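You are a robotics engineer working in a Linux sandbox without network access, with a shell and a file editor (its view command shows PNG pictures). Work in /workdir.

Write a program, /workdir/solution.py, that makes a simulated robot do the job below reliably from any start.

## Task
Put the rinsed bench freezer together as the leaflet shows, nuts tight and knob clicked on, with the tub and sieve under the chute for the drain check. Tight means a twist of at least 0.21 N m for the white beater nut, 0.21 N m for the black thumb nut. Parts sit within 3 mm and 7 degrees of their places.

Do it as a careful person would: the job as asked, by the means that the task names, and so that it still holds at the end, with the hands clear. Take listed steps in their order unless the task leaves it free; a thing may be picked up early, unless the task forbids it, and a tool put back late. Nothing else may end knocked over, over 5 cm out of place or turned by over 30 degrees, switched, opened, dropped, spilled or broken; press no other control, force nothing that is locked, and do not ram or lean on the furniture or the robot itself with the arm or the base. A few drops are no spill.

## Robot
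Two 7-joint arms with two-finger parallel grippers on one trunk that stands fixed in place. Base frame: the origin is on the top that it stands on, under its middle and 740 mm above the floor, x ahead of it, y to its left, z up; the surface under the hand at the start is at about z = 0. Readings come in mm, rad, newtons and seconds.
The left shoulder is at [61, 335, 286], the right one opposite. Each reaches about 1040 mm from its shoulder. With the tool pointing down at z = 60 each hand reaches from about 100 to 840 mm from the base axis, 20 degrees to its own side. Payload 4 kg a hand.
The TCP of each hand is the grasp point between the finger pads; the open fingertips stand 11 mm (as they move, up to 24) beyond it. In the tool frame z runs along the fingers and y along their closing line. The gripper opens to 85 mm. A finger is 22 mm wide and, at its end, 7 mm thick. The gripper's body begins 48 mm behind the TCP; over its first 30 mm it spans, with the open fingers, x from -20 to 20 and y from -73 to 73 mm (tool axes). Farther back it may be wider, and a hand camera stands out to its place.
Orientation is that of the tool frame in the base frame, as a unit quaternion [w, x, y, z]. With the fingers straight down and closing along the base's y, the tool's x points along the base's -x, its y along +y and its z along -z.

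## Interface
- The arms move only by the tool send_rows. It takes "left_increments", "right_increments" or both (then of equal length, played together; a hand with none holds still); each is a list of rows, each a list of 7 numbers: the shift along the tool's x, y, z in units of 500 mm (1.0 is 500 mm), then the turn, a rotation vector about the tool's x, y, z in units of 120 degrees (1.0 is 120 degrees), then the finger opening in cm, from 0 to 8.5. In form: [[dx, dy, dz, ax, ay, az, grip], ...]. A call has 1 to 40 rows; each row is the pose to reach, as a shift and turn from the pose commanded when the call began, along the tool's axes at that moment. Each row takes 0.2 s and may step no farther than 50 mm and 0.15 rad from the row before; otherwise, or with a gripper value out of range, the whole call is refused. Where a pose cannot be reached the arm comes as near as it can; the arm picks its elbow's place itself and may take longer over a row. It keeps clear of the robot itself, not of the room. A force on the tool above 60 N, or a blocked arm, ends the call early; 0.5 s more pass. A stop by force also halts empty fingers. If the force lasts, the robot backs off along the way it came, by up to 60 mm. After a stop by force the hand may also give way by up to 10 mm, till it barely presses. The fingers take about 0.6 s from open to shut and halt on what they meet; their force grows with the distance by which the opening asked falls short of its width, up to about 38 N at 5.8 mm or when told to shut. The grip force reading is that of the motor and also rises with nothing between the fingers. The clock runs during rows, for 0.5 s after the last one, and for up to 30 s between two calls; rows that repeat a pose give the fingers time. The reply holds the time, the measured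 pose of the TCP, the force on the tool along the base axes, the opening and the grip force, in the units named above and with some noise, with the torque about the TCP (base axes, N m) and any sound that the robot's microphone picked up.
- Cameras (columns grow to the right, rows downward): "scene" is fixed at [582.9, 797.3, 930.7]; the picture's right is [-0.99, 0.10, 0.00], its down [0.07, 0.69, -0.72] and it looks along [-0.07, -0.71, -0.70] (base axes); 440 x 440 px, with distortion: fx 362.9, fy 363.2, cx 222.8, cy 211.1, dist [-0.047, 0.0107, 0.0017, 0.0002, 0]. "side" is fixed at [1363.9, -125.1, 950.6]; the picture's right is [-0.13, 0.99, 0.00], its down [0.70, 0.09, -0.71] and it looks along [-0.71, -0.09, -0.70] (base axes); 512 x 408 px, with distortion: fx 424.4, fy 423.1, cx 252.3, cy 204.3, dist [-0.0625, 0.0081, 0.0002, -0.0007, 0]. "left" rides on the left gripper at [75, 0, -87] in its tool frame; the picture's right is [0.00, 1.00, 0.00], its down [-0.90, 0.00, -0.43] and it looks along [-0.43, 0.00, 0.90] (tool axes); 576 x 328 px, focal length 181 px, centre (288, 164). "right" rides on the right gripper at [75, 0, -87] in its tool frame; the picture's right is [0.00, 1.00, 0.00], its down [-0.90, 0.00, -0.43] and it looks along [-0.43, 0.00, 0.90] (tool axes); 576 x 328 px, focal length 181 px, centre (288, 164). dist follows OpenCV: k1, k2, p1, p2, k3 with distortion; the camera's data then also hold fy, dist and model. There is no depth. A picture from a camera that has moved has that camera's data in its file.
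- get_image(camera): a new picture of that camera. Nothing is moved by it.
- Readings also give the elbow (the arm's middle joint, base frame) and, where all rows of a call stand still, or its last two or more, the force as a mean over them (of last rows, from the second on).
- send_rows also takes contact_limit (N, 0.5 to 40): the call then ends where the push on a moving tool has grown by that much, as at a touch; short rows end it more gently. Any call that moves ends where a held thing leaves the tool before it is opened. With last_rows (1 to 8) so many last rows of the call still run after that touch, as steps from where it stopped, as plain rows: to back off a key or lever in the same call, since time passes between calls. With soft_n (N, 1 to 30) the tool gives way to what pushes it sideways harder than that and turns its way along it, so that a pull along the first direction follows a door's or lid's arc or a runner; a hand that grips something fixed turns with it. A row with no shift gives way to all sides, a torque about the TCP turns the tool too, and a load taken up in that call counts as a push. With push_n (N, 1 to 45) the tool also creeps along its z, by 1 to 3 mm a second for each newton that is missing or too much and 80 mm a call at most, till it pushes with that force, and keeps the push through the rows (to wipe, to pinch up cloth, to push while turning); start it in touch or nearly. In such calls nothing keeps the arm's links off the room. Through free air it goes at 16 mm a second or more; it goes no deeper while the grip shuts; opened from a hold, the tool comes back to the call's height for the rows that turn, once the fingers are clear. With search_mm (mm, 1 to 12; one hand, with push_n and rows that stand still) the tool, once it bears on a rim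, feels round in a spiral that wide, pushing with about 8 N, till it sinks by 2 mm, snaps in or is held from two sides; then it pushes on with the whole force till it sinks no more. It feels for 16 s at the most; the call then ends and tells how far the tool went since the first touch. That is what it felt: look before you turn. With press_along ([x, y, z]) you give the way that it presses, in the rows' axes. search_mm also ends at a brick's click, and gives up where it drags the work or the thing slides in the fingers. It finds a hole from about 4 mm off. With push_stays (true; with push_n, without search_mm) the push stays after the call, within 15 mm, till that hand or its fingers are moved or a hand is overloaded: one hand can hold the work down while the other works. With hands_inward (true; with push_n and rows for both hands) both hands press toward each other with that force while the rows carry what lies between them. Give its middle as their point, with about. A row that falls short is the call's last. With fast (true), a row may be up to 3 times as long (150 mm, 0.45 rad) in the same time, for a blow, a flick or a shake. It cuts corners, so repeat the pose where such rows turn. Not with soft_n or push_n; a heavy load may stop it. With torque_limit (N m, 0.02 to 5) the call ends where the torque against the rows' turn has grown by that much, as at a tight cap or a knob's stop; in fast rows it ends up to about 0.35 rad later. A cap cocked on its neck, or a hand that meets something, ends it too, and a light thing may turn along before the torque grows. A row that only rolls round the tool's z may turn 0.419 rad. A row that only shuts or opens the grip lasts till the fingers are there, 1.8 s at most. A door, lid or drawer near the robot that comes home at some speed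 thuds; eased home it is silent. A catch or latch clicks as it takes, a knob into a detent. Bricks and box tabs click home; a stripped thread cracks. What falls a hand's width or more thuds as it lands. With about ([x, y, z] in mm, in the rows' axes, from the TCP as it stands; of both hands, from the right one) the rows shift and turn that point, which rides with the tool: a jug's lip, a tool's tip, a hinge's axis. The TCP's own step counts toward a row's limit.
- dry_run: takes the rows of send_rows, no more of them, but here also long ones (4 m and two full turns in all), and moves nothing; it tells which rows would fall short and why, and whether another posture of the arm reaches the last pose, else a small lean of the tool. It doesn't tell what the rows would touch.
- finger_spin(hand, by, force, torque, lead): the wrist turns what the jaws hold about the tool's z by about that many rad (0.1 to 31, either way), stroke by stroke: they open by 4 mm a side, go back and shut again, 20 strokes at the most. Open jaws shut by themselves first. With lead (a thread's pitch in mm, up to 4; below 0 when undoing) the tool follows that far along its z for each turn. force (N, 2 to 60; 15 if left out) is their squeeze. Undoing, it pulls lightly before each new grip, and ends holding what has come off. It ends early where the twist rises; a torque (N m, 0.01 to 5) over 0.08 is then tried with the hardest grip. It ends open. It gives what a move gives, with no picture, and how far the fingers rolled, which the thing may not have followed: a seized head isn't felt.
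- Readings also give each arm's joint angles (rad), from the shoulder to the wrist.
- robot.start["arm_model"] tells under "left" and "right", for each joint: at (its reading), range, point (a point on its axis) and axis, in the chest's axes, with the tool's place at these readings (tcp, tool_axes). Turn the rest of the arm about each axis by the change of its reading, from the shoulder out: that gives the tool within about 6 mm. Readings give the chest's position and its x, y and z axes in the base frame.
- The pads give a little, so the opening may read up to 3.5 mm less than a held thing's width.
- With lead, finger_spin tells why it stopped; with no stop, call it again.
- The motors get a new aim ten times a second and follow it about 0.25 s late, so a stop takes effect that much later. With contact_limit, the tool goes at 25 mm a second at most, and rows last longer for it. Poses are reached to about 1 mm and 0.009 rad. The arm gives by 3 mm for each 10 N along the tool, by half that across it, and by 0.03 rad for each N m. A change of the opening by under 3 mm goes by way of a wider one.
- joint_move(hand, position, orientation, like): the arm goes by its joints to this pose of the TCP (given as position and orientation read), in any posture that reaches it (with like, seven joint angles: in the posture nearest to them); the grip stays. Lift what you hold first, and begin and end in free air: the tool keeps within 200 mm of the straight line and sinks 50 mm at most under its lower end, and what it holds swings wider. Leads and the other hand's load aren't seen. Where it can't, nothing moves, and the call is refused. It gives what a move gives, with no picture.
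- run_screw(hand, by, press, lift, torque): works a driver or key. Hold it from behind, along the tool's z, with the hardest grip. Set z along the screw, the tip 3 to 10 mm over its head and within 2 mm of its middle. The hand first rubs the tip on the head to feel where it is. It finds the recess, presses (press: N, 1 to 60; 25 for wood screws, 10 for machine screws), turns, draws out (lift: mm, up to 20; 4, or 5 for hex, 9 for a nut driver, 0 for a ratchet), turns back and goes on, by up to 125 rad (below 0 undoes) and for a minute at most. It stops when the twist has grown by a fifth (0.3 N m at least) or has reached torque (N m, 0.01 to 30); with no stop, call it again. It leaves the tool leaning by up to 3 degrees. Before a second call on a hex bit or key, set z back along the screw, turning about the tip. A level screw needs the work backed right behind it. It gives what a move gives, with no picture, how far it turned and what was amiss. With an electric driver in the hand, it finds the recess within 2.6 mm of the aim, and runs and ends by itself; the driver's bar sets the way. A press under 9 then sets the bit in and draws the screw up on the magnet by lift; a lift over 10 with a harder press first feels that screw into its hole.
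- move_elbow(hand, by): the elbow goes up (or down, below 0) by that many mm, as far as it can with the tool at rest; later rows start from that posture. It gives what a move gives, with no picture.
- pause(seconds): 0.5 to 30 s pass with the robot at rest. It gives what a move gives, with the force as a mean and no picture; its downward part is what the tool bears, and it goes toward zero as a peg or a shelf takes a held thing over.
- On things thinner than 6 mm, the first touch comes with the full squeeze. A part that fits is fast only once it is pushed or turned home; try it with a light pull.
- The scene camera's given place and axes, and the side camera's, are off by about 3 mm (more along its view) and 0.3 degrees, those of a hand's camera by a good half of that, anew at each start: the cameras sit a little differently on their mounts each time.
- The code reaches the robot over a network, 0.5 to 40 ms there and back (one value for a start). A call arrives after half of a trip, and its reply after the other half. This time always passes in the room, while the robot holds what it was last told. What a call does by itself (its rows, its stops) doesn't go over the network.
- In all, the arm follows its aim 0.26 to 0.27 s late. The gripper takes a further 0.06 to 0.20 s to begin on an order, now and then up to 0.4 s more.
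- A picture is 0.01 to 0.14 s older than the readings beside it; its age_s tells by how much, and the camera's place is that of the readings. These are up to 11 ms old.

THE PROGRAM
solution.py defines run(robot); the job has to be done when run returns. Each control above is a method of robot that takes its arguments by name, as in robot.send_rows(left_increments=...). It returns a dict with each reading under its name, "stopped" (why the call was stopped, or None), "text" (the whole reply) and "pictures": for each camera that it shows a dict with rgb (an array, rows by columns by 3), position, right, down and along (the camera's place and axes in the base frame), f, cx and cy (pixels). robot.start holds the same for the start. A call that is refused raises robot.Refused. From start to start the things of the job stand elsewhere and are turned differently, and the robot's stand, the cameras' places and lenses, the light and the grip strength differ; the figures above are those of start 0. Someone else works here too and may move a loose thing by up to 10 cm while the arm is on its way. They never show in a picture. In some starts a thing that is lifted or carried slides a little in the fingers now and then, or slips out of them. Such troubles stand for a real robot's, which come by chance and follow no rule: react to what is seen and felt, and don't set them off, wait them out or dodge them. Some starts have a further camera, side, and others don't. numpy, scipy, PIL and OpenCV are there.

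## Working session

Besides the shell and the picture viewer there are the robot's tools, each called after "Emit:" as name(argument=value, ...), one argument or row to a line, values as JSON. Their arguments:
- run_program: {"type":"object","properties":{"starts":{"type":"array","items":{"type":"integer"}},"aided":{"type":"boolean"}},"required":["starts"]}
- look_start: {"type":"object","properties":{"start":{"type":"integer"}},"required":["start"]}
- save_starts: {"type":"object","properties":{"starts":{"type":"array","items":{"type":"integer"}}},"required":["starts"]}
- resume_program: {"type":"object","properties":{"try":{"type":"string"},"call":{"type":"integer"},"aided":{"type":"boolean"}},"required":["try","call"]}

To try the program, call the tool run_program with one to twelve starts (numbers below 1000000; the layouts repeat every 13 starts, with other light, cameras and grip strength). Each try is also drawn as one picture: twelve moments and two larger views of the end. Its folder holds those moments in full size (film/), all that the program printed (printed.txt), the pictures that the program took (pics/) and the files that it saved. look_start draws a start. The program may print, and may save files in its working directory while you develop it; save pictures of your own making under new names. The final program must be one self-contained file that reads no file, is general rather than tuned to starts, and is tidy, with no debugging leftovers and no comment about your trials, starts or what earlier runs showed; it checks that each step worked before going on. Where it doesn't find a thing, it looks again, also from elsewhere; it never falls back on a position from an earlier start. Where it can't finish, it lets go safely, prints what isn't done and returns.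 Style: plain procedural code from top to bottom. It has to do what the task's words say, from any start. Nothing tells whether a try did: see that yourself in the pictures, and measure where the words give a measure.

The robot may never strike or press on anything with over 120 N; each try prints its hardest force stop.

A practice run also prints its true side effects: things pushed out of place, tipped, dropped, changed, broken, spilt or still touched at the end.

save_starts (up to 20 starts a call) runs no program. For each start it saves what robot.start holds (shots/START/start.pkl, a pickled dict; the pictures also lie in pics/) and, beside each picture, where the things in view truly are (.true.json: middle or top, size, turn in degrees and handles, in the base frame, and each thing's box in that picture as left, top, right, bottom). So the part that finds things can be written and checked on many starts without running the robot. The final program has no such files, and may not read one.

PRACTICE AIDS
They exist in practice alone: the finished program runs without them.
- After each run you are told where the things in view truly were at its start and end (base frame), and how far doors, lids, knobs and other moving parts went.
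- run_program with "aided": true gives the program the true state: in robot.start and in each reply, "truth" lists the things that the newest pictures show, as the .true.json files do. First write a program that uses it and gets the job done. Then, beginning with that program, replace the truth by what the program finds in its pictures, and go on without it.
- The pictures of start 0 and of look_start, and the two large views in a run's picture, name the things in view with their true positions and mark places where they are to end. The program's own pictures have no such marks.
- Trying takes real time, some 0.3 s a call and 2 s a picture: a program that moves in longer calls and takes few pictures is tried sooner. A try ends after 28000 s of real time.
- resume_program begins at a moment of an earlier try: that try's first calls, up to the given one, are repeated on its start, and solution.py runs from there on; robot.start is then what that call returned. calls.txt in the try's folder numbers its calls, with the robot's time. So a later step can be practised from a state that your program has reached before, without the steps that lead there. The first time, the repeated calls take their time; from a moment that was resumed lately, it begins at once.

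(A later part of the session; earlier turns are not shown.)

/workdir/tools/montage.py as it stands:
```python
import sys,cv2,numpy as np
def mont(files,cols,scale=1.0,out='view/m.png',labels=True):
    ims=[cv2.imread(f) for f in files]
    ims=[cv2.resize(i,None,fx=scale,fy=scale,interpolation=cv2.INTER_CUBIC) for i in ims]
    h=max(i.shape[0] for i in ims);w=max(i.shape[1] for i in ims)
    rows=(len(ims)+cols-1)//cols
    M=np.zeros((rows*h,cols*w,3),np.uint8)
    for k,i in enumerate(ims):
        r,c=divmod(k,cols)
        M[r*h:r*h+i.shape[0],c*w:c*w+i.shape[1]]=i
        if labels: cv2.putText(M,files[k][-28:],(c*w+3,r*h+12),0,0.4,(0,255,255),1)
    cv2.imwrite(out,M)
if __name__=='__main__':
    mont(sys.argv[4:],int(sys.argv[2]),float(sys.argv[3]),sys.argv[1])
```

View /workdir/view/m.png

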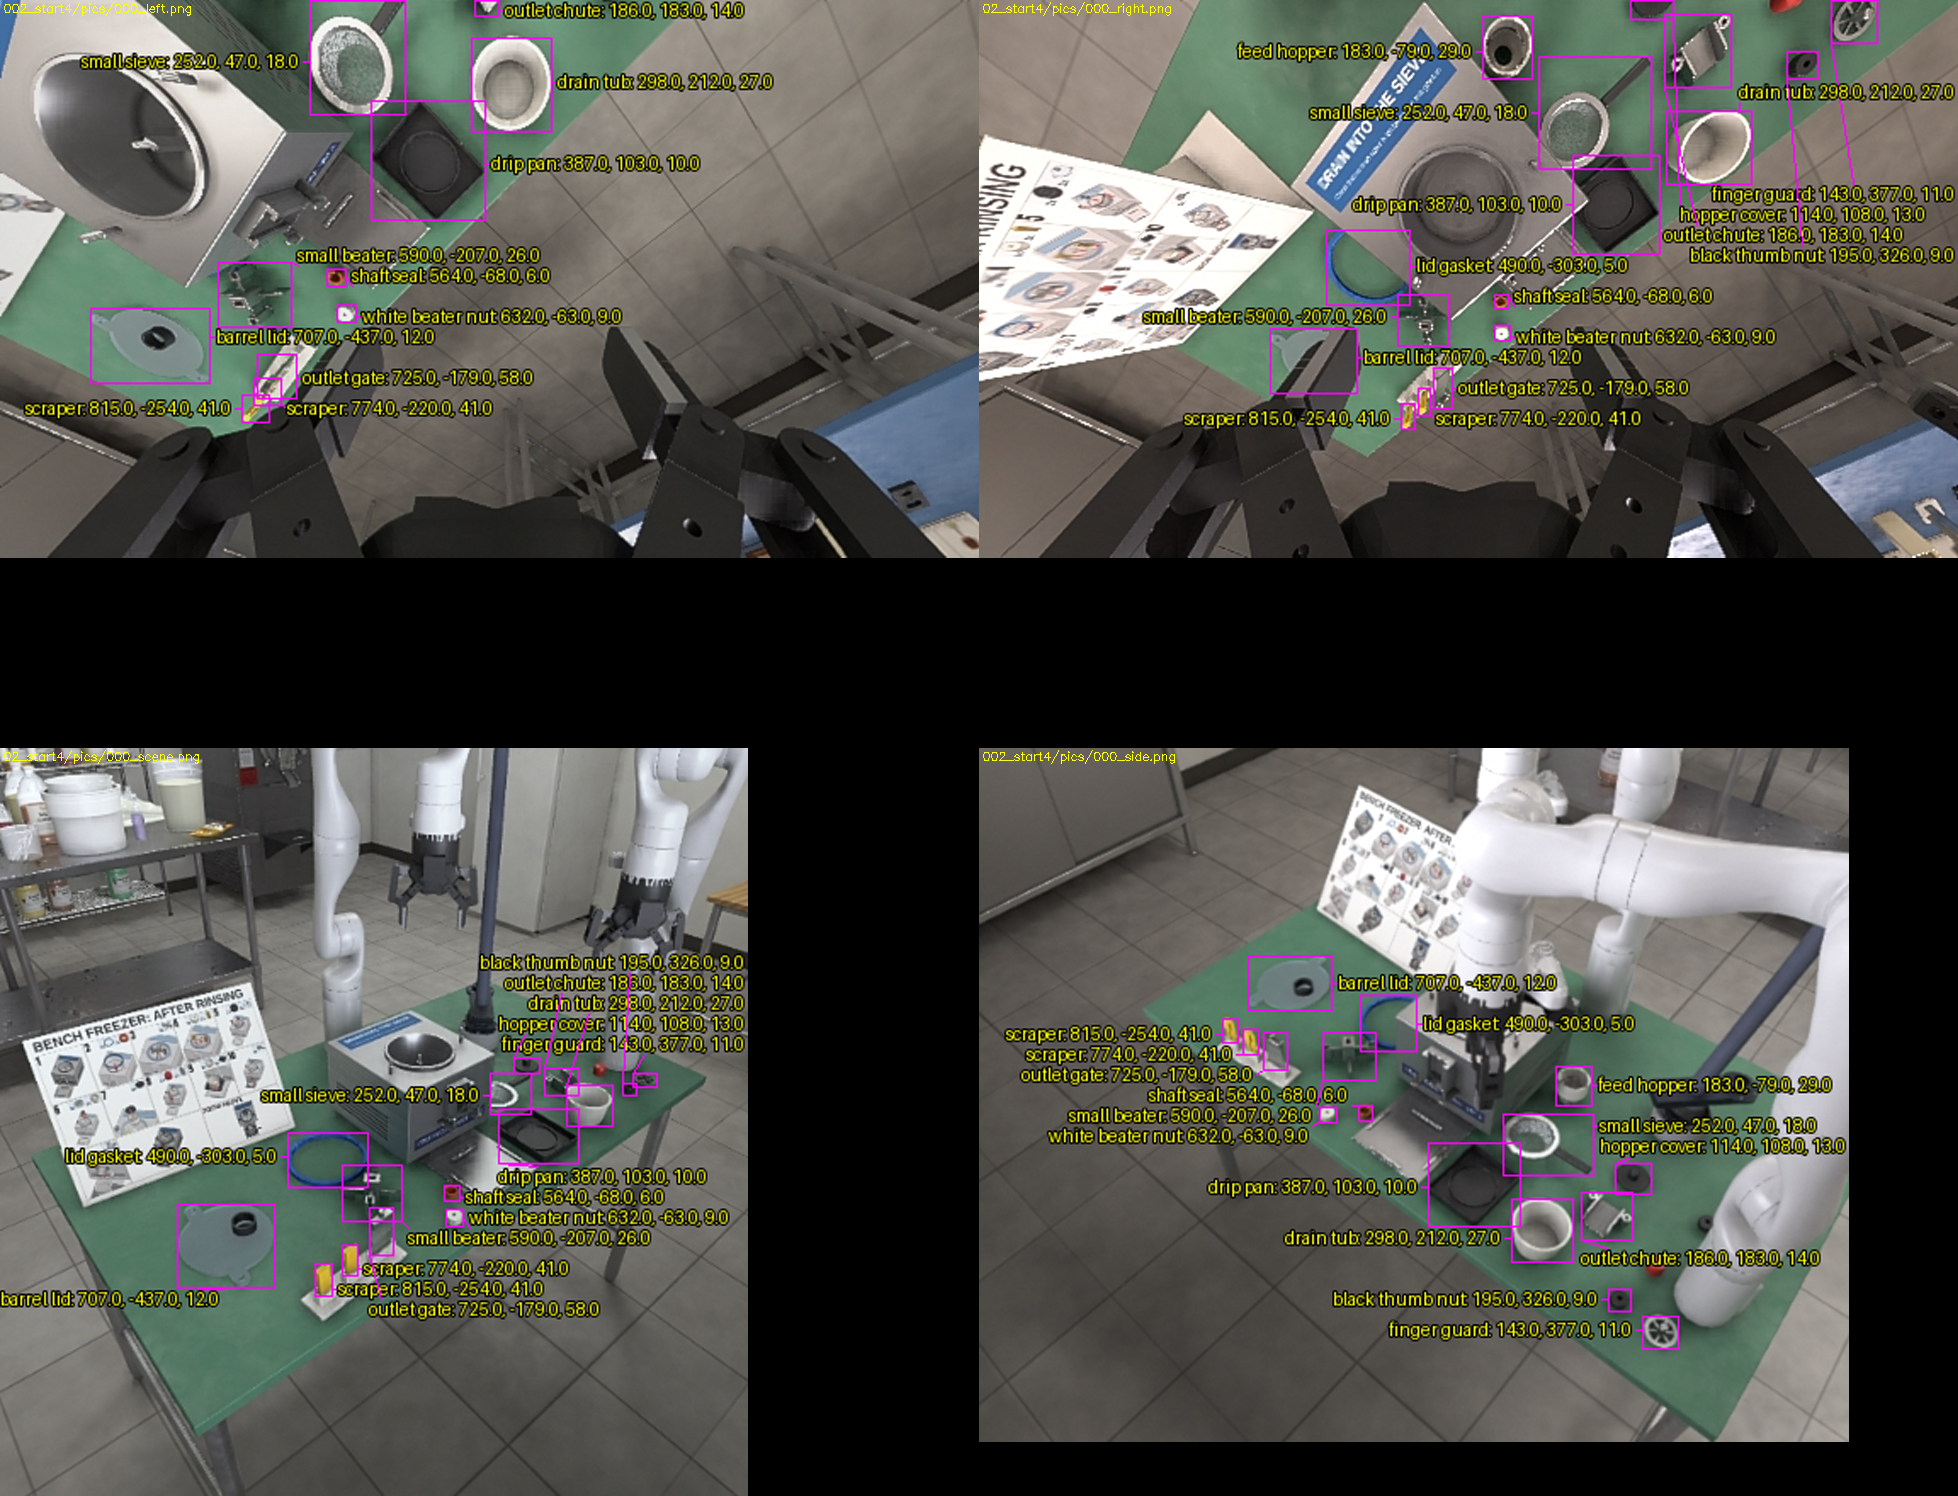

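```bash
cd /workdir; cat > tools/geo.py <<'E'
import numpy as np, cv2, json, pickle, glob
def load(png):
    c=json.load(open(png.replace('.png','.json')))
    for k in ('position','right','down','along'): c[k]=np.array(c[k],float)
    c['rgb']=cv2.imread(png)[:,:,::-1].copy()
    return c
def camR(c):
    M=np.array([c['right'],c['down'],c['along']],float)
    u,s,v=np.linalg.svd(M); return u@v
def K(c): return np.array([[c['f'],0,c['cx']],[0,c.get('fy',c['f']),c['cy']],[0,0,1.]])
def proj(c,P):
    P=np.asarray(P,float); q=(P-c['position'])@camR(c).T
    x=q[...,0]/q[...,2];y=q[...,1]/q[...,2]
    if 'dist' in c:
        k1,k2,p1,p2,k3=c['dist'];r2=x*x+y*y;g=1+k1*r2+k2*r2*r2+k3*r2**3
        x,y=x*g+2*p1*x*y+p2*(r2+2*x*x),y*g+p1*(r2+2*y*y)+2*p2*x*y
    return np.stack([c['f']*x+c['cx'],c.get('fy',c['f'])*y+c['cy']],-1)
def ray(c,uv):
    uv=np.asarray(uv,float).reshape(-1,1,2)
    n=cv2.undistortPoints(uv,K(c),np.array(c.get('dist',[0]*5),float)).reshape(-1,2)
    d=np.c_[n,np.ones(len(n))]@camR(c)
    return d/np.linalg.norm(d,axis=1,keepdims=True)
def onz(c,uv,z):
    d=ray(c,uv); t=(z-c['position'][2])/d[:,2]
    return np.squeeze(c['position']+d*t[:,None])
def tri(obs):
    A=np.zeros((3,3));b=np.zeros(3)
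    for c,uv in obs:
        d=ray(c,uv)[0];M=np.eye(3)-np.outer(d,d);A+=M;b+=M@c['position']
    return np.linalg.solve(A,b)
def ortho(c,o,ex,ey,xr,yr,res):
    xs=np.arange(xr[0],xr[1],res);ys=np.arange(yr[0],yr[1],res)
    X,Y=np.meshgrid(xs,ys)
    P=np.asarray(o,float)+X[...,None]*np.asarray(ex,float)+Y[...,None]*np.asarray(ey,float)
    uv=proj(c,P).astype(np.float32)
    return cv2.remap(c['rgb'],uv[...,0],uv[...,1],cv2.INTER_CUBIC)
E
python3 tools/montage.py view/m.png 1 3 shots/0/pics/000_scene.png
python3 -c "
import sys;sys.path.insert(0,'tools')
from geo import *
s=load('shots/0/pics/000_side.png')
print(onz(s,np.array([[210,787],[601,612]])/3,0))
print(onz(s,np.array([[813,690],[668,565],[947,783],[1055,712]])/3,0))
"
```

```text
[[ 706.85147179 -731.19401951    0.        ]
 [ 427.45363752 -414.80082827    0.        ]]
[[ 5.09566771e+02 -1.79894717e+02  0.00000000e+00]
 [ 3.44950443e+02 -3.57281330e+02  0.00000000e+00]
 [ 6.10474898e+02 -4.34646114e+01 -1.13686838e-13]
 [ 5.08089153e+02  6.06981887e+01  0.00000000e+00]]
```

View /workdir/view/m.png

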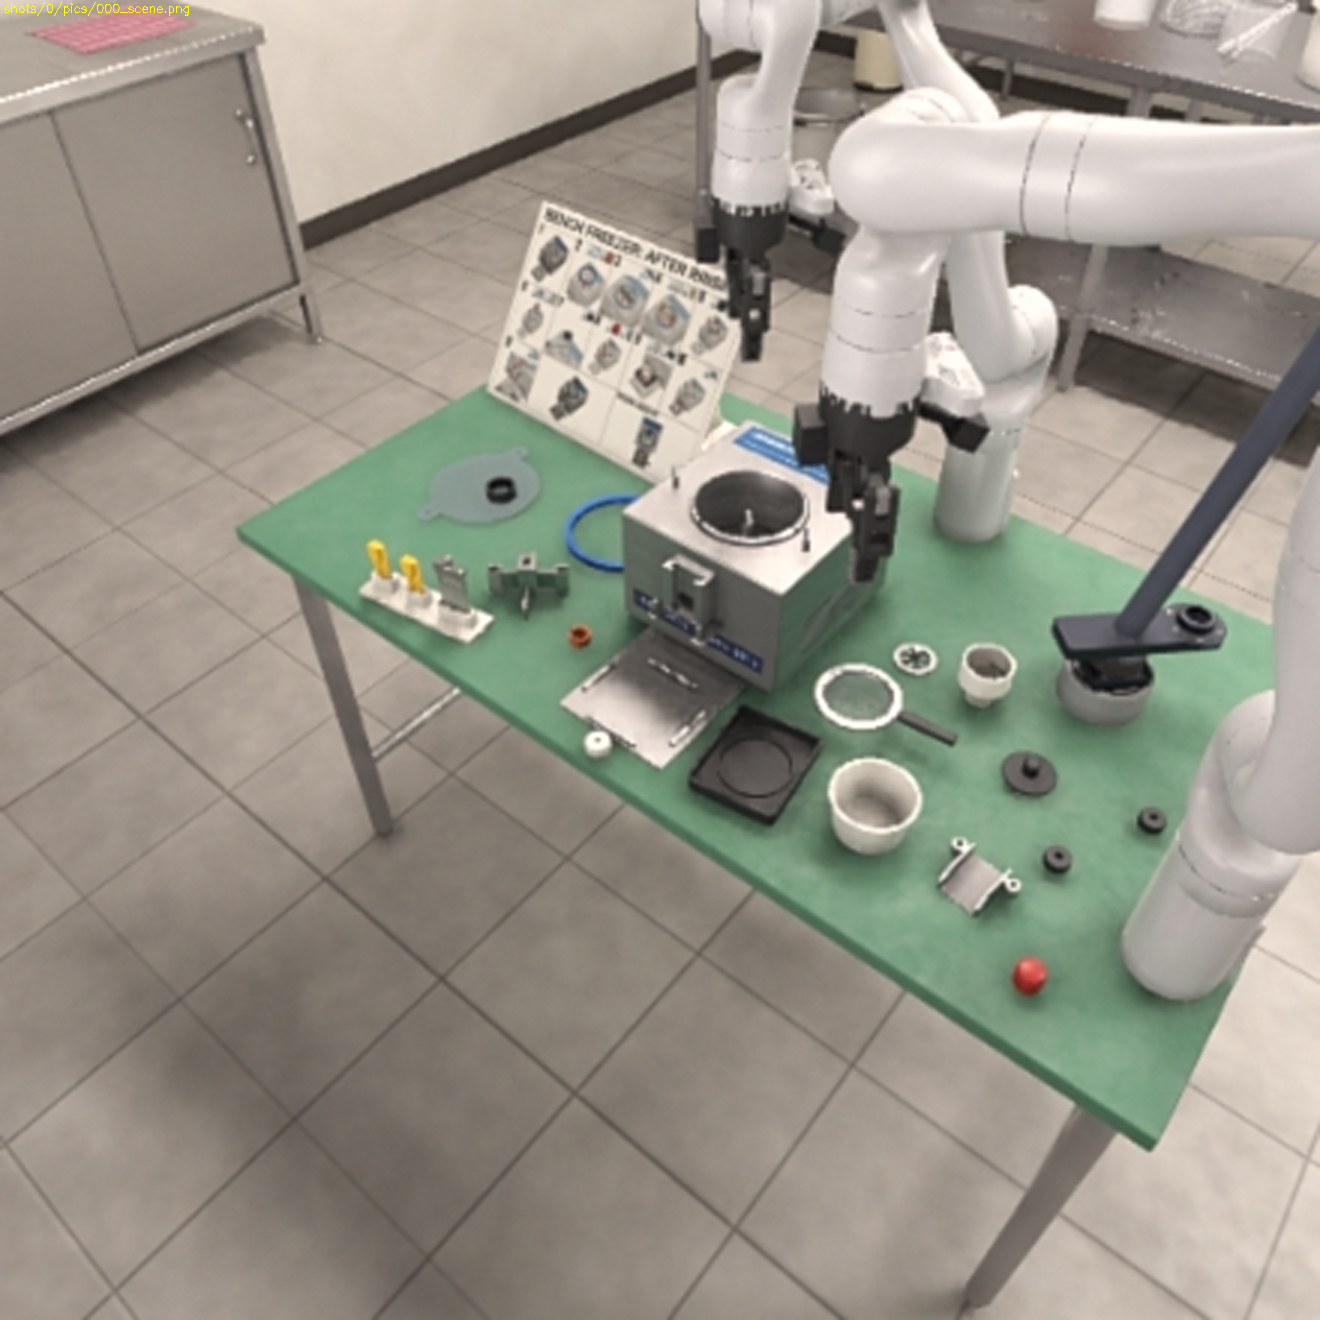

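```bash
cd /workdir; python3 -c "
import sys;sys.path.insert(0,'tools')
from geo import *
s=load('shots/0/pics/000_side.png');c=load('shots/0/pics/000_scene.png')
def T(a,b): print(tri([(s,np.array(a)/3-1/3),(c,np.array(b)/3-1/3)]).round(1))
T((67,488),(545,201));T((210,787),(487,390))
print('machine')
T((815,582),(622,512));T((989,487),(779,593));T((661,452),(748,424));T((779,505),(675,468));T((925,431),(806,528));T((838,483),(748,511))
"
cat > tools/lib0.py <<'E'
import numpy as np, cv2, pickle
from scipy.spatial.transform import Rotation as Rot
S={}
def unit(v):
    v=np.asarray(v,float); return v/np.linalg.norm(v)
def note(r):
    for k,v in r.items():
        if k not in('pictures',): S[k]=v
    return r
def pose(h):
    q=S[h+'_orientation']; return np.array(S[h+'_position'],float),Rot.from_quat([q[1],q[2],q[3],q[0]]).as_matrix()
def quat(R):
    q=Rot.from_matrix(R).as_quat(); return [float(q[3]),float(q[0]),float(q[1]),float(q[2])]
def down(yaw):
    return Rot.from_euler('z',yaw,degrees=True).as_matrix()@np.diag([-1.,1,-1])
def rows_to(h,way,grip,step=45,turn=0.14):
    p0,R0=pose(h);p,R=p0,R0;rows=[]
    for P,Q in way:
        P=np.asarray(P,float)
        rv=Rot.from_matrix(R.T@Q).as_rotvec()
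        n=max(1,int(np.ceil(max(np.linalg.norm(P-p)/step,np.linalg.norm(rv)/turn))))
        for i in range(1,n+1):
            pi=p+(P-p)*i/n;Ri=R@Rot.from_rotvec(rv*i/n).as_matrix()
            rows.append([*(R0.T@(pi-p0)/500),*(Rot.from_matrix(R0.T@Ri).as_rotvec()/np.radians(120)),grip/10])
        p,R=P,Q
    return [[float(x) for x in r] for r in rows]
GRIP={'left':85,'right':85}
def go(h,P,R,grip=None,step=45,**kw):
    if grip is not None: GRIP[h]=grip
    while True:
        rows=rows_to(h,[(P,R)],GRIP[h],step)
        r=note(S['robot'].send_rows(**{h+'_increments':rows[:40]},**kw))
        if len(rows)<=40 or r['stopped']: break
    p,Q=pose(h)
    print('go',h,np.round(P,1),'err',np.round(p-P,2),round(np.degrees(Rot.from_matrix(Q.T@R).magnitude()),2),r['stopped'],list(r['pictures']),S['time_s'])
    return r
CAMP=np.array([75,0,-87.]);CAMR=np.array([[0,1,0],[-0.9026,0,-0.4306],[-0.4306,0,0.9026]])
def cam_pose(eye,along,downv):
    a=unit(along);d=unit(np.asarray(downv,float)-a*np.dot(a,downv));r=np.cross(d,a)
    R=np.array([r,d,a]).T@CAMR
    R=Rot.from_matrix(R).as_matrix()
    return np.asarray(eye,float)-R@CAMP,R
def snap(h):
    r=note(S['robot'].get_image(camera=h)); return r['pictures'][h]
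E
cat > ex1.py <<'E'
def run(robot):
    S['robot']=robot;note(robot.start)
    r=robot.get_image(camera='right');print(r.keys());print(r['text'])
    A=np.array([706.8,-731.2,0]);B=np.array([427.5,-414.8,0])
    ex=unit(B-A)
    up=unit(np.array(TOP)-A);up=unit(up-ex*(up@ex));n=np.cross(ex,up)
    print(ex,up,n)
    for u,v,d in [(210,200,260),(100,220,150),(210,220,150),(320,220,150),(320,140,150),(210,140,150),(100,140,150)]:
        c=A+ex*u+up*v
        P,R=cam_pose(c+n*d,-n,up)
        print(P,R)
        try:
            r=note(robot.joint_move(hand='right',position=[float(x) for x in P],orientation=quat(R))) if d==260 else go('right',P,R)
            print(r['text'])
        except robot.Refused as e: print('refused',e);continue
        snap('right')
E
```

```text
[ 602.7 -826.   267.9]
[ 715.6 -723.7   10.6]
machine
[ 535.3 -181.1  171.6]
[382.5 -26.5 174. ]
[ 363.3 -352.4  167.7]
[ 470.  -220.9  200.9]
[343.6 -92.4 205.2]
[ 391.9 -172.1  170.2]
```

```bash
cd /workdir; (cat tools/lib0.py; echo "TOP=[602.7,-826,268]"; cat ex1.py) > solution.py
```

```text
(no output)
```

Emit:
run_program(
  starts=[0],
  aided=true,
)

```text
start 0: the program ran to its end; ended at 16 s after 15 calls; force stops 0; side effects: none; picture: runs/003_start0/film.png
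truly, at the start (base frame, mm): shaft seal middle [595.0, -152.0, 6.0], turned 19.0 degrees; lid gasket middle [529.0, -348.0, 5.0], turned 127.0 degrees; small beater middle [655.0, -246.0, 26.0], turned 173.0 degrees; scraper middle [836.0, -268.0, 41.0], turned 143.0 degrees; scraper middle [793.0, -236.0, 41.0], turned 143.0 degrees; barrel lid middle [717.0, -470.0, 12.0], turned 46.0 degrees; feed hopper middle [141.0, -11.0, 29.0], turned 122.0 degrees; finger guard middle [200.0, -75.0, 11.0], turned 169.0 degrees; hopper cover middle [123.0, 109.0, 13.0], turned 36.0 degrees; outlet gate middle [742.0, -197.0, 58.0], turned 143.0 degrees; drip pan middle [415.0, 67.0, 10.0], turned 143.0 degrees; drain tub middle [310.0, 153.0, 27.0], turned 131.0 degrees; small sieve middle [263.0, 22.0, 18.0], turned 139.0 degrees; outlet chute middle [226.0, 237.0, 14.0], turned 126.0 degrees; white beater nut middle [582.0, 24.0, 9.0], turned 52.0 degrees; black thumb nut middle [134.0, 221.0, 9.0], turned 70.0 degrees
truly, at the end (base frame, mm): shaft seal middle [595.0, -152.0, 6.0], turned 19.0 degrees; lid gasket middle [529.0, -348.0, 5.0], turned 127.0 degrees; small beater middle [655.0, -246.0, 26.0], turned 173.0 degrees; scraper middle [836.0, -268.0, 41.0], turned 143.0 degrees; scraper middle [793.0, -236.0, 41.0], turned 143.0 degrees; barrel lid middle [717.0, -470.0, 12.0], turned 46.0 degrees; feed hopper middle [141.0, -11.0, 29.0], turned 122.0 degrees; finger guard middle [200.0, -75.0, 11.0], turned 169.0 degrees; hopper cover middle [123.0, 109.0, 13.0], turned 36.0 degrees; outlet gate middle [742.0, -197.0, 58.0], turned 143.0 degrees; drip pan middle [415.0, 67.0, 10.0], turned 143.0 degrees; drain tub middle [310.0, 153.0, 27.0], turned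 131.0 degrees; small sieve middle [263.0, 22.0, 18.0], turned 139.0 degrees; outlet chute middle [226.0, 237.0, 14.0], turned 126.0 degrees; white beater nut middle [582.0, 24.0, 9.0], turned 52.0 degrees; black thumb nut middle [134.0, 221.0, 9.0], turned 70.0 degrees
7, 0.335, -0.298]
right_wrist_force: [-0.2, -0.4, -0.4]
right_torque: [0.01, 0.04, -0.03]
right_width: 84.9
right_grasp_force: 0.0
right_joint angles: [0.485, 1.122, 1.36, 1.449, -0.443, 1.449, 1.518]
right_elbow: [405.0, -161.4, 462.0]
right joints allow a turn about the tool's z of: [5.061, -2.618]
chest position: [-0.1, 0.0, 285.9]
chest axes: [[1.0, 0.0, 0.0], [0.0, 1.0, 0.0], [0.0, 0.0, 1.0]]
[ 534.48227745 -603.19752665  168.92622925] [[ 6.00436950e-01  6.61786192e-01 -4.48903670e-01]
 [ 5.30031733e-01 -7.49692628e-01 -3.96266736e-01]
 [-5.98783626e-01 -1.94289029e-16 -8.00910837e-01]]
go right [ 534.5 -603.2  168.9] err [ 0.42  0.8  -0.43] 0.31 None [] 14.5
time_s: 14.5
left_position: [360.2, 108.8, 355.1]
left_orientation: [0.0, 0.0, 1.0, 0.0]
left_wrist_force: [-0.4, 0.5, 0.1]
left_torque: [0.01, -0.02, -0.02]
left_width: 85.4
left_grasp_force: 0.1
left_joint angles: [0.276, 0.169, -0.431, 1.534, 0.072, 1.452, 2.433]
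left_elbow: [127.1, 315.4, 700.5]
right_position: [534.9, -602.4, 168.5]
right_orientation: [0.111, 0.887, 0.338, -0.294]
right_wrist_force: [0.8, -0.3, 0.7]
right_torque: [0.03, 0.01, -0.01]
right_width: 84.9
right_grasp_force: 0.0
right_joint angles: [0.201, 1.197, 1.295, 1.042, -0.473, 1.583, 1.501]
right_elbow: [448.4, -259.6, 435.2]
right joints allow a turn about the tool's z of: [4.887, -2.094]
chest position: [-0.1, 0.0, 285.9]
chest axes: [[1.0, -0.0001, 0.0], [0.0001, 1.0, 0.0], [0.0, 0.0, 1.0]]
[ 607.27875853 -685.66371573  168.92622925] [[ 6.00436950e-01  6.61786192e-01 -4.48903670e-01]
 [ 5.30031733e-01 -7.49692628e-01 -3.96266736e-01]
 [-5.98783626e-01 -1.94289029e-16 -8.00910837e-01]]
go right [ 607.3 -685.7  168.9] err [-0.78 -0.34  1.77] 0.17 None [] 16.4
time_s: 16.4
left_position: [360.0, 109.0, 355.1]
left_orientation: [0.0, 0.0, 1.0, 0.0]
left_wrist_force: [-0.9, -0.2, 0.2]
left_torque: [0.04, 0.02, 0.0]
left_width: 85.4
left_grasp_force: 0.0
left_joint angles: [0.276, 0.169, -0.431, 1.536, 0.072, 1.452, 2.433]
left_elbow: [123.7, 314.3, 700.3]
right_position: [606.5, -686.0, 170.7]
right_orientation: [0.113, 0.887, 0.336, -0.295]
right_wrist_force: [-0.1, 0.6, 0.0]
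right_torque: [-0.03, -0.01, -0.01]
right_width: 84.9
right_grasp_force: 0.2
right_joint angles: [-0.3, 1.367, 1.182, 0.044, -0.552, 2.018, 1.267]
right_elbow: [448.0, -459.1, 365.2]
right joints allow a turn about the tool's z of: [4.189, -1.745]
chest position: [-0.1, 0.0, 285.9]
chest axes: [[1.0, -0.0001, 0.0], [0.0001, 1.0, 0.0], [0.0, 0.0, 1.0]]
```

```bash
cd /workdir; ls runs/003_start0 runs/003_start0/pics; head -30 runs/003_start0/printed.txt | cut -c1-400; cat runs/003_start0/calls.txt | cut -c1-200; cat > /tmp/a.py <<'E'
import sys;sys.path.insert(0,'tools')
from geo import *
fs=sorted(glob.glob('runs/003_start0/pics/*right.png'))[-7:]
A=np.array([706.8,-731.2,0]);B=np.array([427.5,-414.8,0]);TOP=[602.7,-826,268]
unit=lambda v:v/np.linalg.norm(v)
ex=unit(B-A);up=unit(np.array(TOP)-A);up=unit(up-ex*(up@ex))
cv2.imwrite('view/m.png',ortho(load(fs[0]),A+up*310,ex,-up,(-10,440),(-10,320),0.3)[:,:,::-1])
ims=[]
for f,(u,v) in zip(fs[1:],[(100,220),(210,220),(320,220),(320,140),(210,140),(100,140)]):
    ims.append(ortho(load(f),A+up*v+ex*u,ex,-up,(-110,110),(-90,135),0.25)[:,:,::-1])
cv2.imwrite('view/m2.png',np.vstack([np.hstack([ims[0],ims[2]]),np.hstack([ims[5],ims[3]])]))
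E
python3 /tmp/a.py
```

```text
runs/003_start0:
calls.txt
film
film.png
pics
printed.txt
solution.py

runs/003_start0/pics:
000_left.json
000_left.png
000_right.json
000_right.png
000_scene.json
000_scene.png
000_side.json
000_side.png
001_right.json
001_right.png
004_right.json
004_right.png
006_right.json
006_right.png
008_right.json
008_right.png
011_right.json
011_right.png
013_right.json
013_right.png
015_right.json
015_right.png
017_right.json
017_right.png
dict_keys(['stopped', 'text', 'taken', 'truth', 'pictures'])
taken
[-0.66178619  0.74969263  0.        ] [-0.3486385  -0.30775832  0.88528866] [0.66369438 0.58587181 0.46504192]
[ 586.57035001 -557.21712631  273.19815972] [[ 6.00436950e-01  6.61786192e-01 -4.48903670e-01]
 [ 5.30031733e-01 -7.49692628e-01 -3.96266736e-01]
 [-5.98783626e-01 -1.94289029e-16 -8.00910837e-01]]
time_s: 6.5
left_position: [360.1, 108.9, 355.0]
left_orientation: [0.0, 0.0, 1.0, 0.0]
left_wrist_force: [0.0, 0.5, 0.4]
left_torque: [-0.02, 0.0, -0.02]
left_width: 85.4
left_grasp_force: 0.0
left_joint angles: [0.276, 0.169, -0.431, 1.534, 0.072, 1.452, 2.433]
left_elbow: [124.6, 319.0, 700.9]
right_position: [586.1, -557.7, 273.0]
right_orientation: [0.112, 0.886, 0.337, -0.297]
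right_wrist_force: [0.2, 0.6, -0.4]
right_torque: [0.01, 0.0, 0.02]
right_width: 84.9
right_grasp_force: 0.1
right_joint angles: [0.003, 1.058, 0.74, 0.513, -0.028, 1.962, 1.22]
right_elbow: [429.0, -337.3, 489.7]
chest position: [-0.1, 0.0, 285.9]
chest axes: [[1.0, 0.0, 0.0], [0.0, 1.0, 0.0], [0.0, 0.0, 1.0]]
[ 579.38767888 -710.28438118  239.74932231] [[ 6.00436950e-01  6.61786192e-01 -4.48903670e-01]
 [ 5.30031733e-01 -7.49692628e-01 -3.96266736e-01]
 [-5.98783626e-01 -1.94289029e-16 -8.00910837e-01]]
go right [ 579.4 -710.3  239.7] err [ 0.11  0.88 -0.85] 0.16 None [] 9.3
time_s: 9.3
1 0.1 s get_image
2 6.5 s joint_move
3 6.5 s get_image
4 9.3 s send_rows
5 9.4 s get_image
6 11.1 s send_rows
7 11.1 s get_image
8 12.2 s send_rows
9 12.2 s get_image
10 13.2 s send_rows
11 13.2 s get_image
12 14.5 s send_rows
13 14.5 s get_image
14 16.4 s send_rows
15 16.4 s get_image
```

View /workdir/view/m2.png

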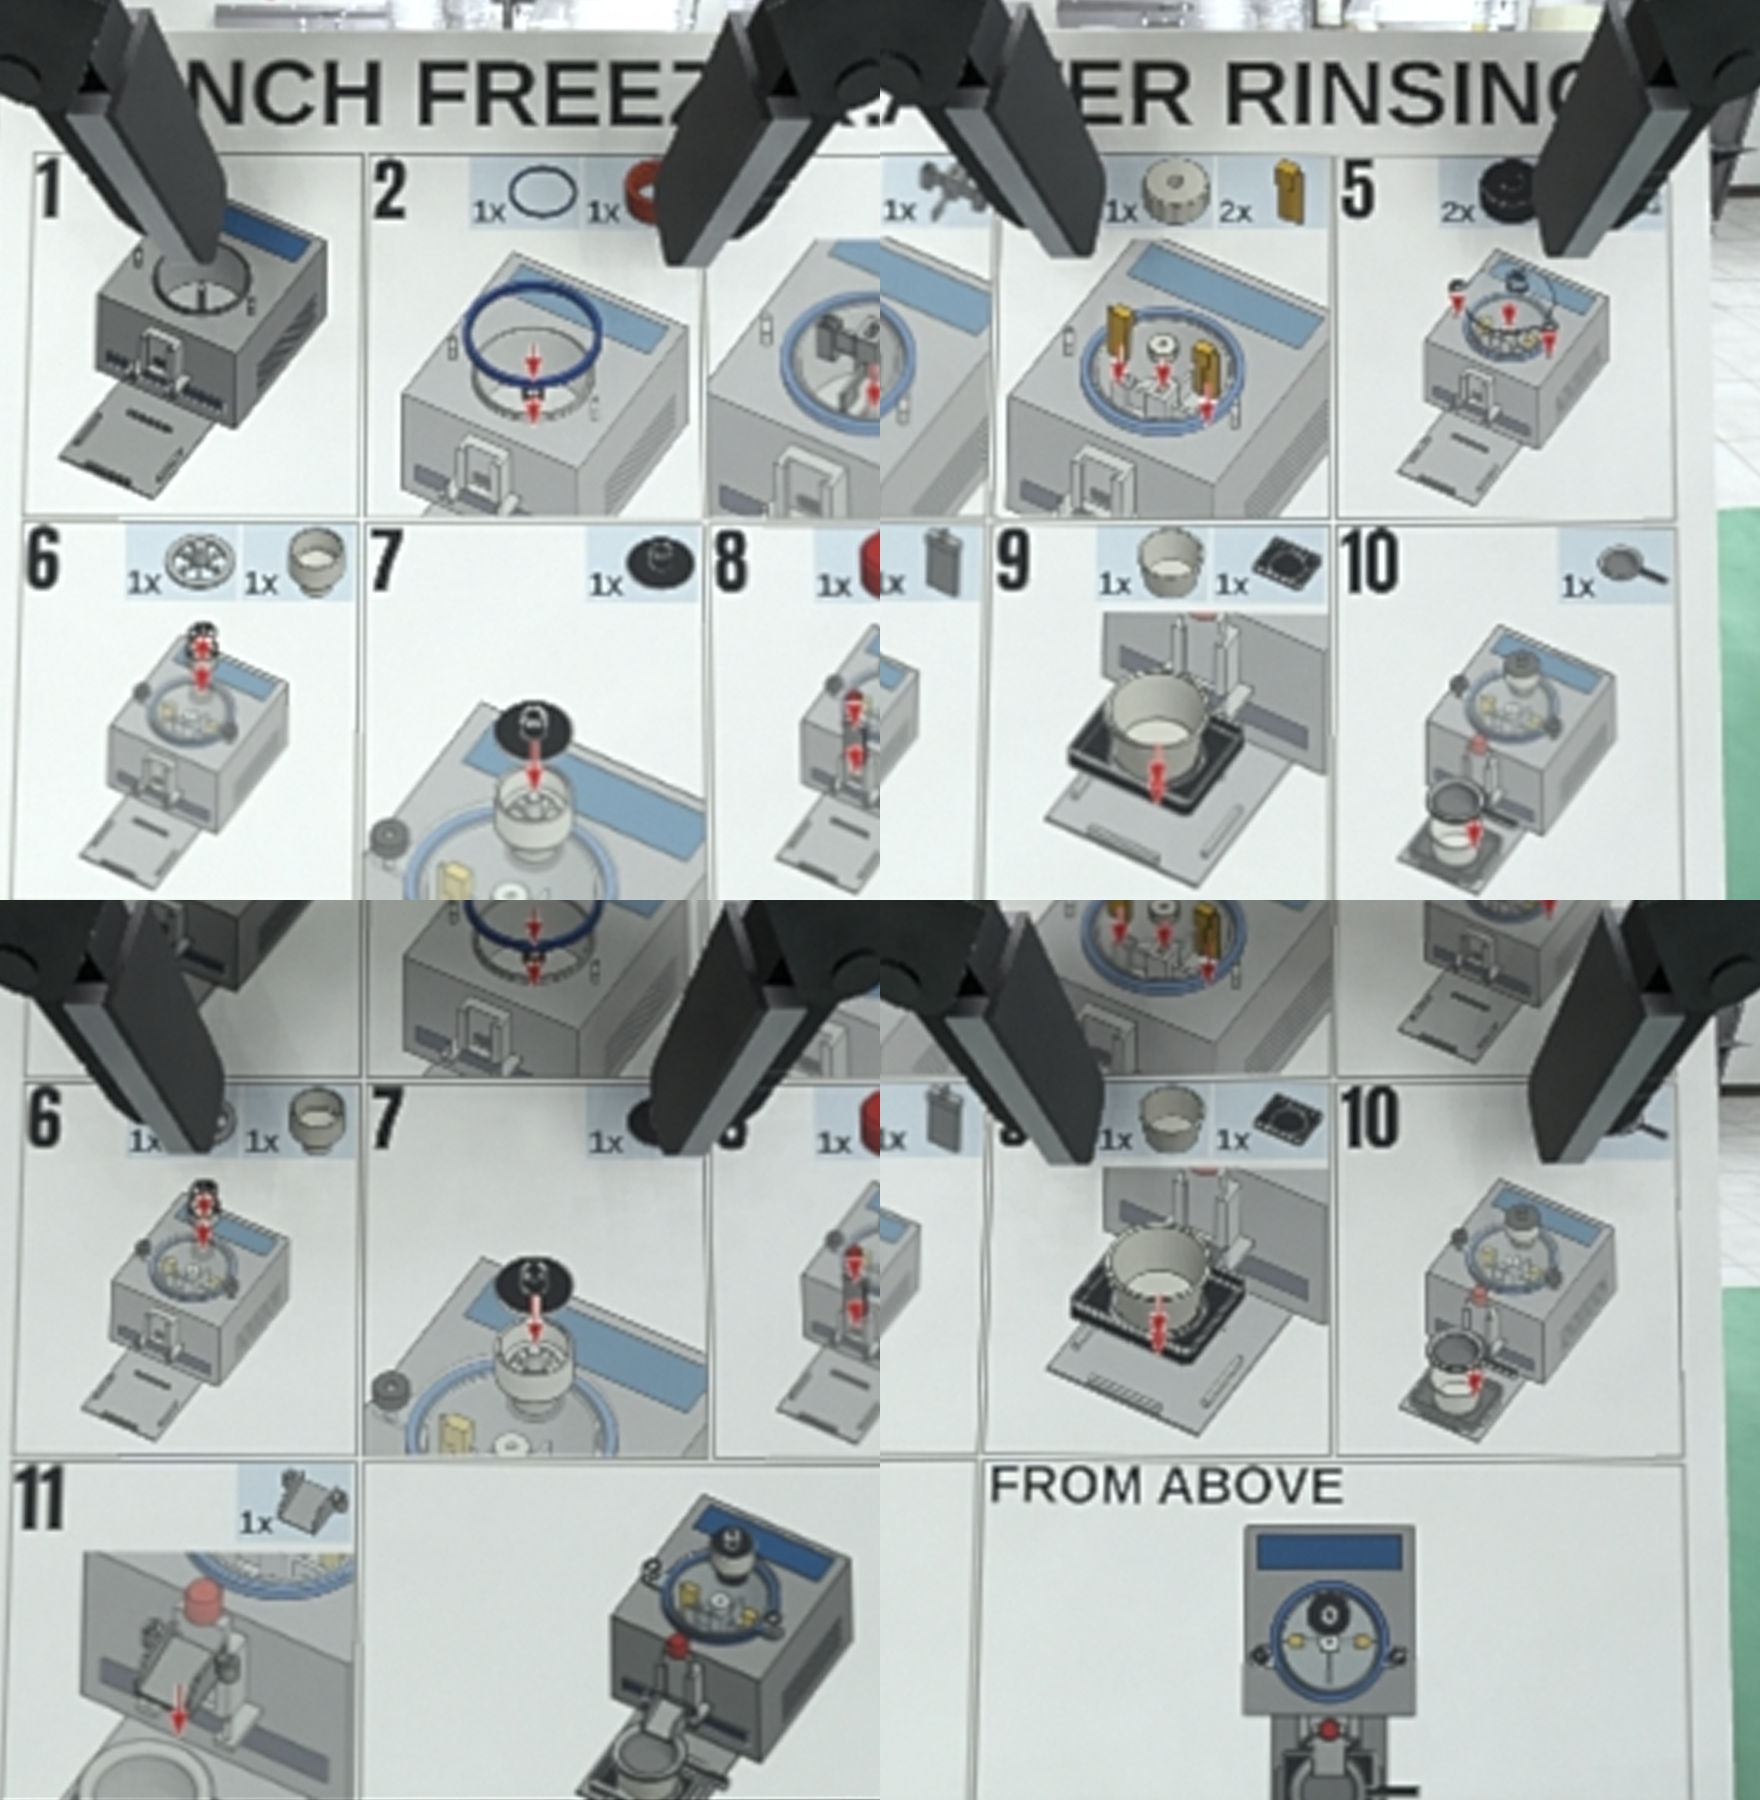

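```bash
cd /workdir; cat >> tools/lib0.py <<'E'
SAVED={}
def keep(h,name):
    SAVED[name]=snap(h); pickle.dump(SAVED,open('views.pkl','wb'))
def jm(h,P,R):
    try:
        r=note(S['robot'].joint_move(hand=h,position=[float(x) for x in P],orientation=quat(R)));print('jm',np.round(P),r['stopped'],S['time_s']);return True
    except S['robot'].Refused as e: print('refused',e);return False
def reach(h,P,R):
    rows=rows_to(h,[(P,R)],GRIP[h],200,0.6)
    r=S['robot'].dry_run(**{h+'_increments':rows}); return r
def rz(a): return Rot.from_euler('z',a,degrees=True).as_matrix()
def lean(R,a): return R@Rot.from_euler('y',a,degrees=True).as_matrix()
E
cat > ex2.py <<'E'
import time
def run(robot):
    S['robot']=robot;note(robot.start)
    t0=time.time()
    T={t['name']:np.array(t['centre']) for t in robot.start['truth']} if isinstance(robot.start['truth'],list) else None
    if T is None: print(type(robot.start['truth']),str(robot.start['truth'])[:600])
    h='right'
    r=reach(h,[836,-268,100],down(0));print(r)
    go('left',[380,250,380],down(0))
    O=np.array([398.,-166,0]);F=rz(44.7)
    def M(x,y,z): return O+F@np.array([x,y,z])
    for k,(yaw,off) in enumerate([(45,0),(45,75),(-45,75),(-45,0),(135,0),(135,75)]):
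        R=down(yaw);P=M(0,0,235)+rz(yaw)@np.array([off,0,0])
        go(h,P,R);keep(h,f'top{k}')
    R=down(135)
    go(h,M(140,0,235),R);keep(h,'front0')
    go(h,M(140,75,235),R);keep(h,'front1')
    go(h,M(170,0,150),R);keep(h,'front2')
    go(h,M(170,75,150),R);keep(h,'front3')
    go(h,M(175,0,90),R);keep(h,'front4')
    go(h,M(175,75,90),R);keep(h,'front5')
    go(h,M(190,0,150),R)
    R=down(180);go(h,M(180,0,150),R);keep(h,'front6')
    R=down(224.7);go(h,M(170,0,150),R);keep(h,'front7');print(S['text'])
    go(h,M(160,0,110),R);keep(h,'front8')
    go(h,M(160,0,60),R);keep(h,'front9')
    go(h,M(160,0,250),R)
    go(h,M(55,0,235),R);keep(h,'front10')
    go(h,M(0,0,235),R);keep(h,'top6')
    go(h,M(0,0,330),down(45));keep(h,'top7')
    A=np.array([706.8,-731.2,0]);B=np.array([427.5,-414.8,0]);TOP=[602.7,-826,268]
    ex=unit(B-A)
    up=unit(np.array(TOP)-A);up=unit(up-ex*(up@ex));n=np.cross(ex,up)
    for u,v,d in [(210,200,260),(210,270,145),(350,270,145),(320,75,145),(210,75,145),(150,75,145)]:
        c=A+ex*u+up*v
        P,R=cam_pose(c+n*d,-n,up)
        jm(h,P,R) if d==260 else go(h,P,R)
        if d<260: keep(h,f'leaf{u}_{v}')
    print(time.time()-t0)
E
cat tools/lib0.py ex2.py > solution.py
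```

```text
(no output)
```

Emit:
run_program(
  starts=[0],
  aided=true,
)

```text
start 0: the program ran to its end; ended at 55 s after 53 calls; force stops 0; side effects: none; picture: runs/004_start0/film.png
truly, at the start (base frame, mm): shaft seal middle [595.0, -152.0, 6.0], turned 19.0 degrees; lid gasket middle [529.0, -348.0, 5.0], turned 127.0 degrees; small beater middle [655.0, -246.0, 26.0], turned 173.0 degrees; scraper middle [836.0, -268.0, 41.0], turned 143.0 degrees; scraper middle [793.0, -236.0, 41.0], turned 143.0 degrees; barrel lid middle [717.0, -470.0, 12.0], turned 46.0 degrees; feed hopper middle [141.0, -11.0, 29.0], turned 122.0 degrees; finger guard middle [200.0, -75.0, 11.0], turned 169.0 degrees; hopper cover middle [123.0, 109.0, 13.0], turned 36.0 degrees; outlet gate middle [742.0, -197.0, 58.0], turned 143.0 degrees; drip pan middle [415.0, 67.0, 10.0], turned 143.0 degrees; drain tub middle [310.0, 153.0, 27.0], turned 131.0 degrees; small sieve middle [263.0, 22.0, 18.0], turned 139.0 degrees; outlet chute middle [226.0, 237.0, 14.0], turned 126.0 degrees; white beater nut middle [582.0, 24.0, 9.0], turned 52.0 degrees; black thumb nut middle [134.0, 221.0, 9.0], turned 70.0 degrees
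truly, at the end (base frame, mm): shaft seal middle [595.0, -152.0, 6.0], turned 19.0 degrees; lid gasket middle [529.0, -348.0, 5.0], turned 127.0 degrees; small beater middle [655.0, -246.0, 26.0], turned 173.0 degrees; scraper middle [836.0, -268.0, 41.0], turned 143.0 degrees; scraper middle [793.0, -236.0, 41.0], turned 143.0 degrees; barrel lid middle [717.0, -470.0, 12.0], turned 46.0 degrees; feed hopper middle [141.0, -11.0, 29.0], turned 122.0 degrees; finger guard middle [200.0, -75.0, 11.0], turned 169.0 degrees; hopper cover middle [123.0, 109.0, 13.0], turned 36.0 degrees; outlet gate middle [742.0, -197.0, 58.0], turned 143.0 degrees; drip pan middle [415.0, 67.0, 10.0], turned 143.0 degrees; drain tub middle [310.0, 153.0, 27.0], turned 131.0 degrees; small sieve middle [263.0, 22.0, 18.0], turned 139.0 degrees; outlet chute middle [226.0, 237.0, 14.0], turned 126.0 degrees; white beater nut middle [582.0, 24.0, 9.0], turned 52.0 degrees; black thumb nut middle [134.0, 221.0, 9.0], turned 70.0 degrees
.0, 22.0, 18.0], 'size': [167.0, 98.0, 36.0], 'yaw': 139.0, 'tilt': 0, 'foot_top_z': [0.0, 36.0]}, {'name': 'outlet chute', 'centre': [226.0, 237.0, 14.0], 'size': [78.0, 50.0, 28.0], 'yaw': 126.0, 'tilt': 0, 'foot_top_z': [0.0, 28.0]}, {'name': 'white beater nut', 'centre': [582.0, 24.0, 9.0], 'size': [28.0, 28.0, 18.0], 'yaw': 52.0, 'tilt': 0, 'foot_top_z': [0.0, 18.0]}, {'name': 'black thumb nut', 'centre': [134.0, 221.0, 9.0], 'size': [28.0, 28.0, 18.0], 'yaw': 70.0, 'tilt': 0, 'foot_top_z': [0.0, 18.0]}], 'pictures': {}}
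go left [380 250 380] err [ 0.5  0.7 -0.2] 0.23 None [] 1.4
go right [ 398. -166.  235.] err [ 0.1 -0.1  0. ] 0.23 None [] 3.3
go right [ 451. -113.  235.] err [-0.23  0.07  0.  ] 0.12 None [] 4.2
go right [ 451. -219.  235.] err [-0.23 -0.17 -0.3 ] 0.31 None [] 7.2
go right [ 398. -166.  235.] err [ 0.4 -0.4 -0.3] 0.29 None [] 8.1
go right [ 398. -166.  235.] err [0.  0.  0.5] 0.56 None [] 13.3
go right [ 345. -113.  235.] err [-0.67  0.77  0.8 ] 0.21 None [] 14.4
go right [497.5 -67.5 235. ] err [-0.31  0.02 -2.  ] 0.58 None [] 15.9
go right [444.8 -14.2 235. ] err [ 23.94 -24.49  -0.6 ] 0.33 None [] 17.1
go right [518.8 -46.4 150. ] err [-0.94  1.42 -0.8 ] 0.57 None [] 18.3
go right [466.1   6.9 150. ] err [ 49.22 -49.19  -0.7 ] 0.41 None [] 19.1
go right [522.4 -42.9  90. ] err [ 0.31 -0.39 -0.2 ] 0.24 None [] 20.0
go right [469.6  10.4  90. ] err [ 51.46 -51.7    0.8 ] 0.23 None [] 20.8
go right [533.1 -32.4 150. ] err [-11.35  -8.34 -47.7 ] 0.26 None [] 21.6
go right [525.9 -39.4 150. ] err [ -2.14  -1.81 -28.  ] 26.72 None [] 22.8
go right [518.8 -46.4 150. ] err [ 0.86 -0.38  0.4 ] 0.16 None [] 25.1
taken
go right [511.7 -53.5 110. ] err [0.37 0.26 0.1 ] 0.18 None [] 25.9
go right [511.7 -53.5  60. ] err [ 0.27 -0.54  5.1 ] 0.36 None [] 26.9
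go right [511.7 -53.5 250. ] err [-1.63  0.36 -4.1 ] 0.32 None [] 28.4
go right [ 437.1 -127.3  235. ] err [-0.49  0.21 -1.  ] 0.58 None [] 29.6
go right [ 398. -166.  235.] err [-0.2 -0.4  0.9] 0.52 None [] 30.5
go right [ 398. -166.  330.] err [0.2 0.7 0.2] 0.41 None [] 35.7
jm [ 587. -557.  273.] None 48.0
go right [ 485.8 -646.1  281.7] err [-0.24 -0.86 -0.79] 0.28 None [] 49.2
go right [ 393.2 -541.2  281.7] err [-0.09 -0.02  0.71] 0.18 None [] 50.7
go right [ 481.  -503.7  109.1] err [ 0.07 -0.94 -1.66] 0.41 None [] 52.4
go right [ 553.8 -586.1  109.1] err [-0.63  1.82  0.54] 0.42 None [] 53.6
go right [ 593.5 -631.1  109.1] err [ 0.37 -0.4   0.74] 0.4 None [] 54.5
64.50373959541321
```

```bash
cd /workdir; d=$(ls -d runs/* | tail -1); ls $d; cut -c1-700 $d/printed.txt | grep -v '^left\|^chest'
```

```text
calls.txt
film
film.png
pics
printed.txt
solution.py
views.pkl
{'stopped': None, 'text': 'right hand would fall short: row 3 (row 3: joint 1 at its end (1 is at the shoulder); short by 84.0 mm and 0.0 rad; no clear posture reaches the last pose from here; it does with the tool turned by [0.367, -0.367, 0.0] rad about the base axes)', 'right hand would fall short': 'row 3 (row 3: joint 1 at its end (1 is at the shoulder); short by 84.0 mm and 0.0 rad; no clear posture reaches the last pose from here; it does with the tool turned by [0.367, -0.367, 0.0] rad about the base axes)', 'truth': [{'name': 'shaft seal', 'centre': [595.0, -152.0, 6.0], 'size': [25.0, 25.0, 12.0], 'yaw': 19.0, 'tilt': 0, 'foot_top_z': [0.0, 12.0]}, {'name': 'lid gasket', 'centre': 
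go left [380 250 380] err [ 0.5  0.7 -0.2] 0.23 None [] 1.4
go right [ 398. -166.  235.] err [ 0.1 -0.1  0. ] 0.23 None [] 3.3
go right [ 451. -113.  235.] err [-0.23  0.07  0.  ] 0.12 None [] 4.2
go right [ 451. -219.  235.] err [-0.23 -0.17 -0.3 ] 0.31 None [] 7.2
go right [ 398. -166.  235.] err [ 0.4 -0.4 -0.3] 0.29 None [] 8.1
go right [ 398. -166.  235.] err [0.  0.  0.5] 0.56 None [] 13.3
go right [ 345. -113.  235.] err [-0.67  0.77  0.8 ] 0.21 None [] 14.4
go right [497.5 -67.5 235. ] err [-0.31  0.02 -2.  ] 0.58 None [] 15.9
go right [444.8 -14.2 235. ] err [ 23.94 -24.49  -0.6 ] 0.33 None [] 17.1
go right [518.8 -46.4 150. ] err [-0.94  1.42 -0.8 ] 0.57 None [] 18.3
go right [466.1   6.9 150. ] err [ 49.22 -49.19  -0.7 ] 0.41 None [] 19.1
go right [522.4 -42.9  90. ] err [ 0.31 -0.39 -0.2 ] 0.24 None [] 20.0
go right [469.6  10.4  90. ] err [ 51.46 -51.7    0.8 ] 0.23 None [] 20.8
go right [533.1 -32.4 150. ] err [-11.35  -8.34 -47.7 ] 0.26 None [] 21.6
go right [525.9 -39.4 150. ] err [ -2.14  -1.81 -28.  ] 26.72 None [] 22.8
go right [518.8 -46.4 150. ] err [ 0.86 -0.38  0.4 ] 0.16 None [] 25.1
taken
go right [511.7 -53.5 110. ] err [0.37 0.26 0.1 ] 0.18 None [] 25.9
go right [511.7 -53.5  60. ] err [ 0.27 -0.54  5.1 ] 0.36 None [] 26.9
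go right [511.7 -53.5 250. ] err [-1.63  0.36 -4.1 ] 0.32 None [] 28.4
go right [ 437.1 -127.3  235. ] err [-0.49  0.21 -1.  ] 0.58 None [] 29.6
go right [ 398. -166.  235.] err [-0.2 -0.4  0.9] 0.52 None [] 30.5
go right [ 398. -166.  330.] err [0.2 0.7 0.2] 0.41 None [] 35.7
jm [ 587. -557.  273.] None 48.0
go right [ 485.8 -646.1  281.7] err [-0.24 -0.86 -0.79] 0.28 None [] 49.2
go right [ 393.2 -541.2  281.7] err [-0.09 -0.02  0.71] 0.18 None [] 50.7
go right [ 481.  -503.7  109.1] err [ 0.07 -0.94 -1.66] 0.41 None [] 52.4
go right [ 553.8 -586.1  109.1] err [-0.63  1.82  0.54] 0.42 None [] 53.6
go right [ 593.5 -631.1  109.1] err [ 0.37 -0.4   0.74] 0.4 None [] 54.5
64.50373959541321
```

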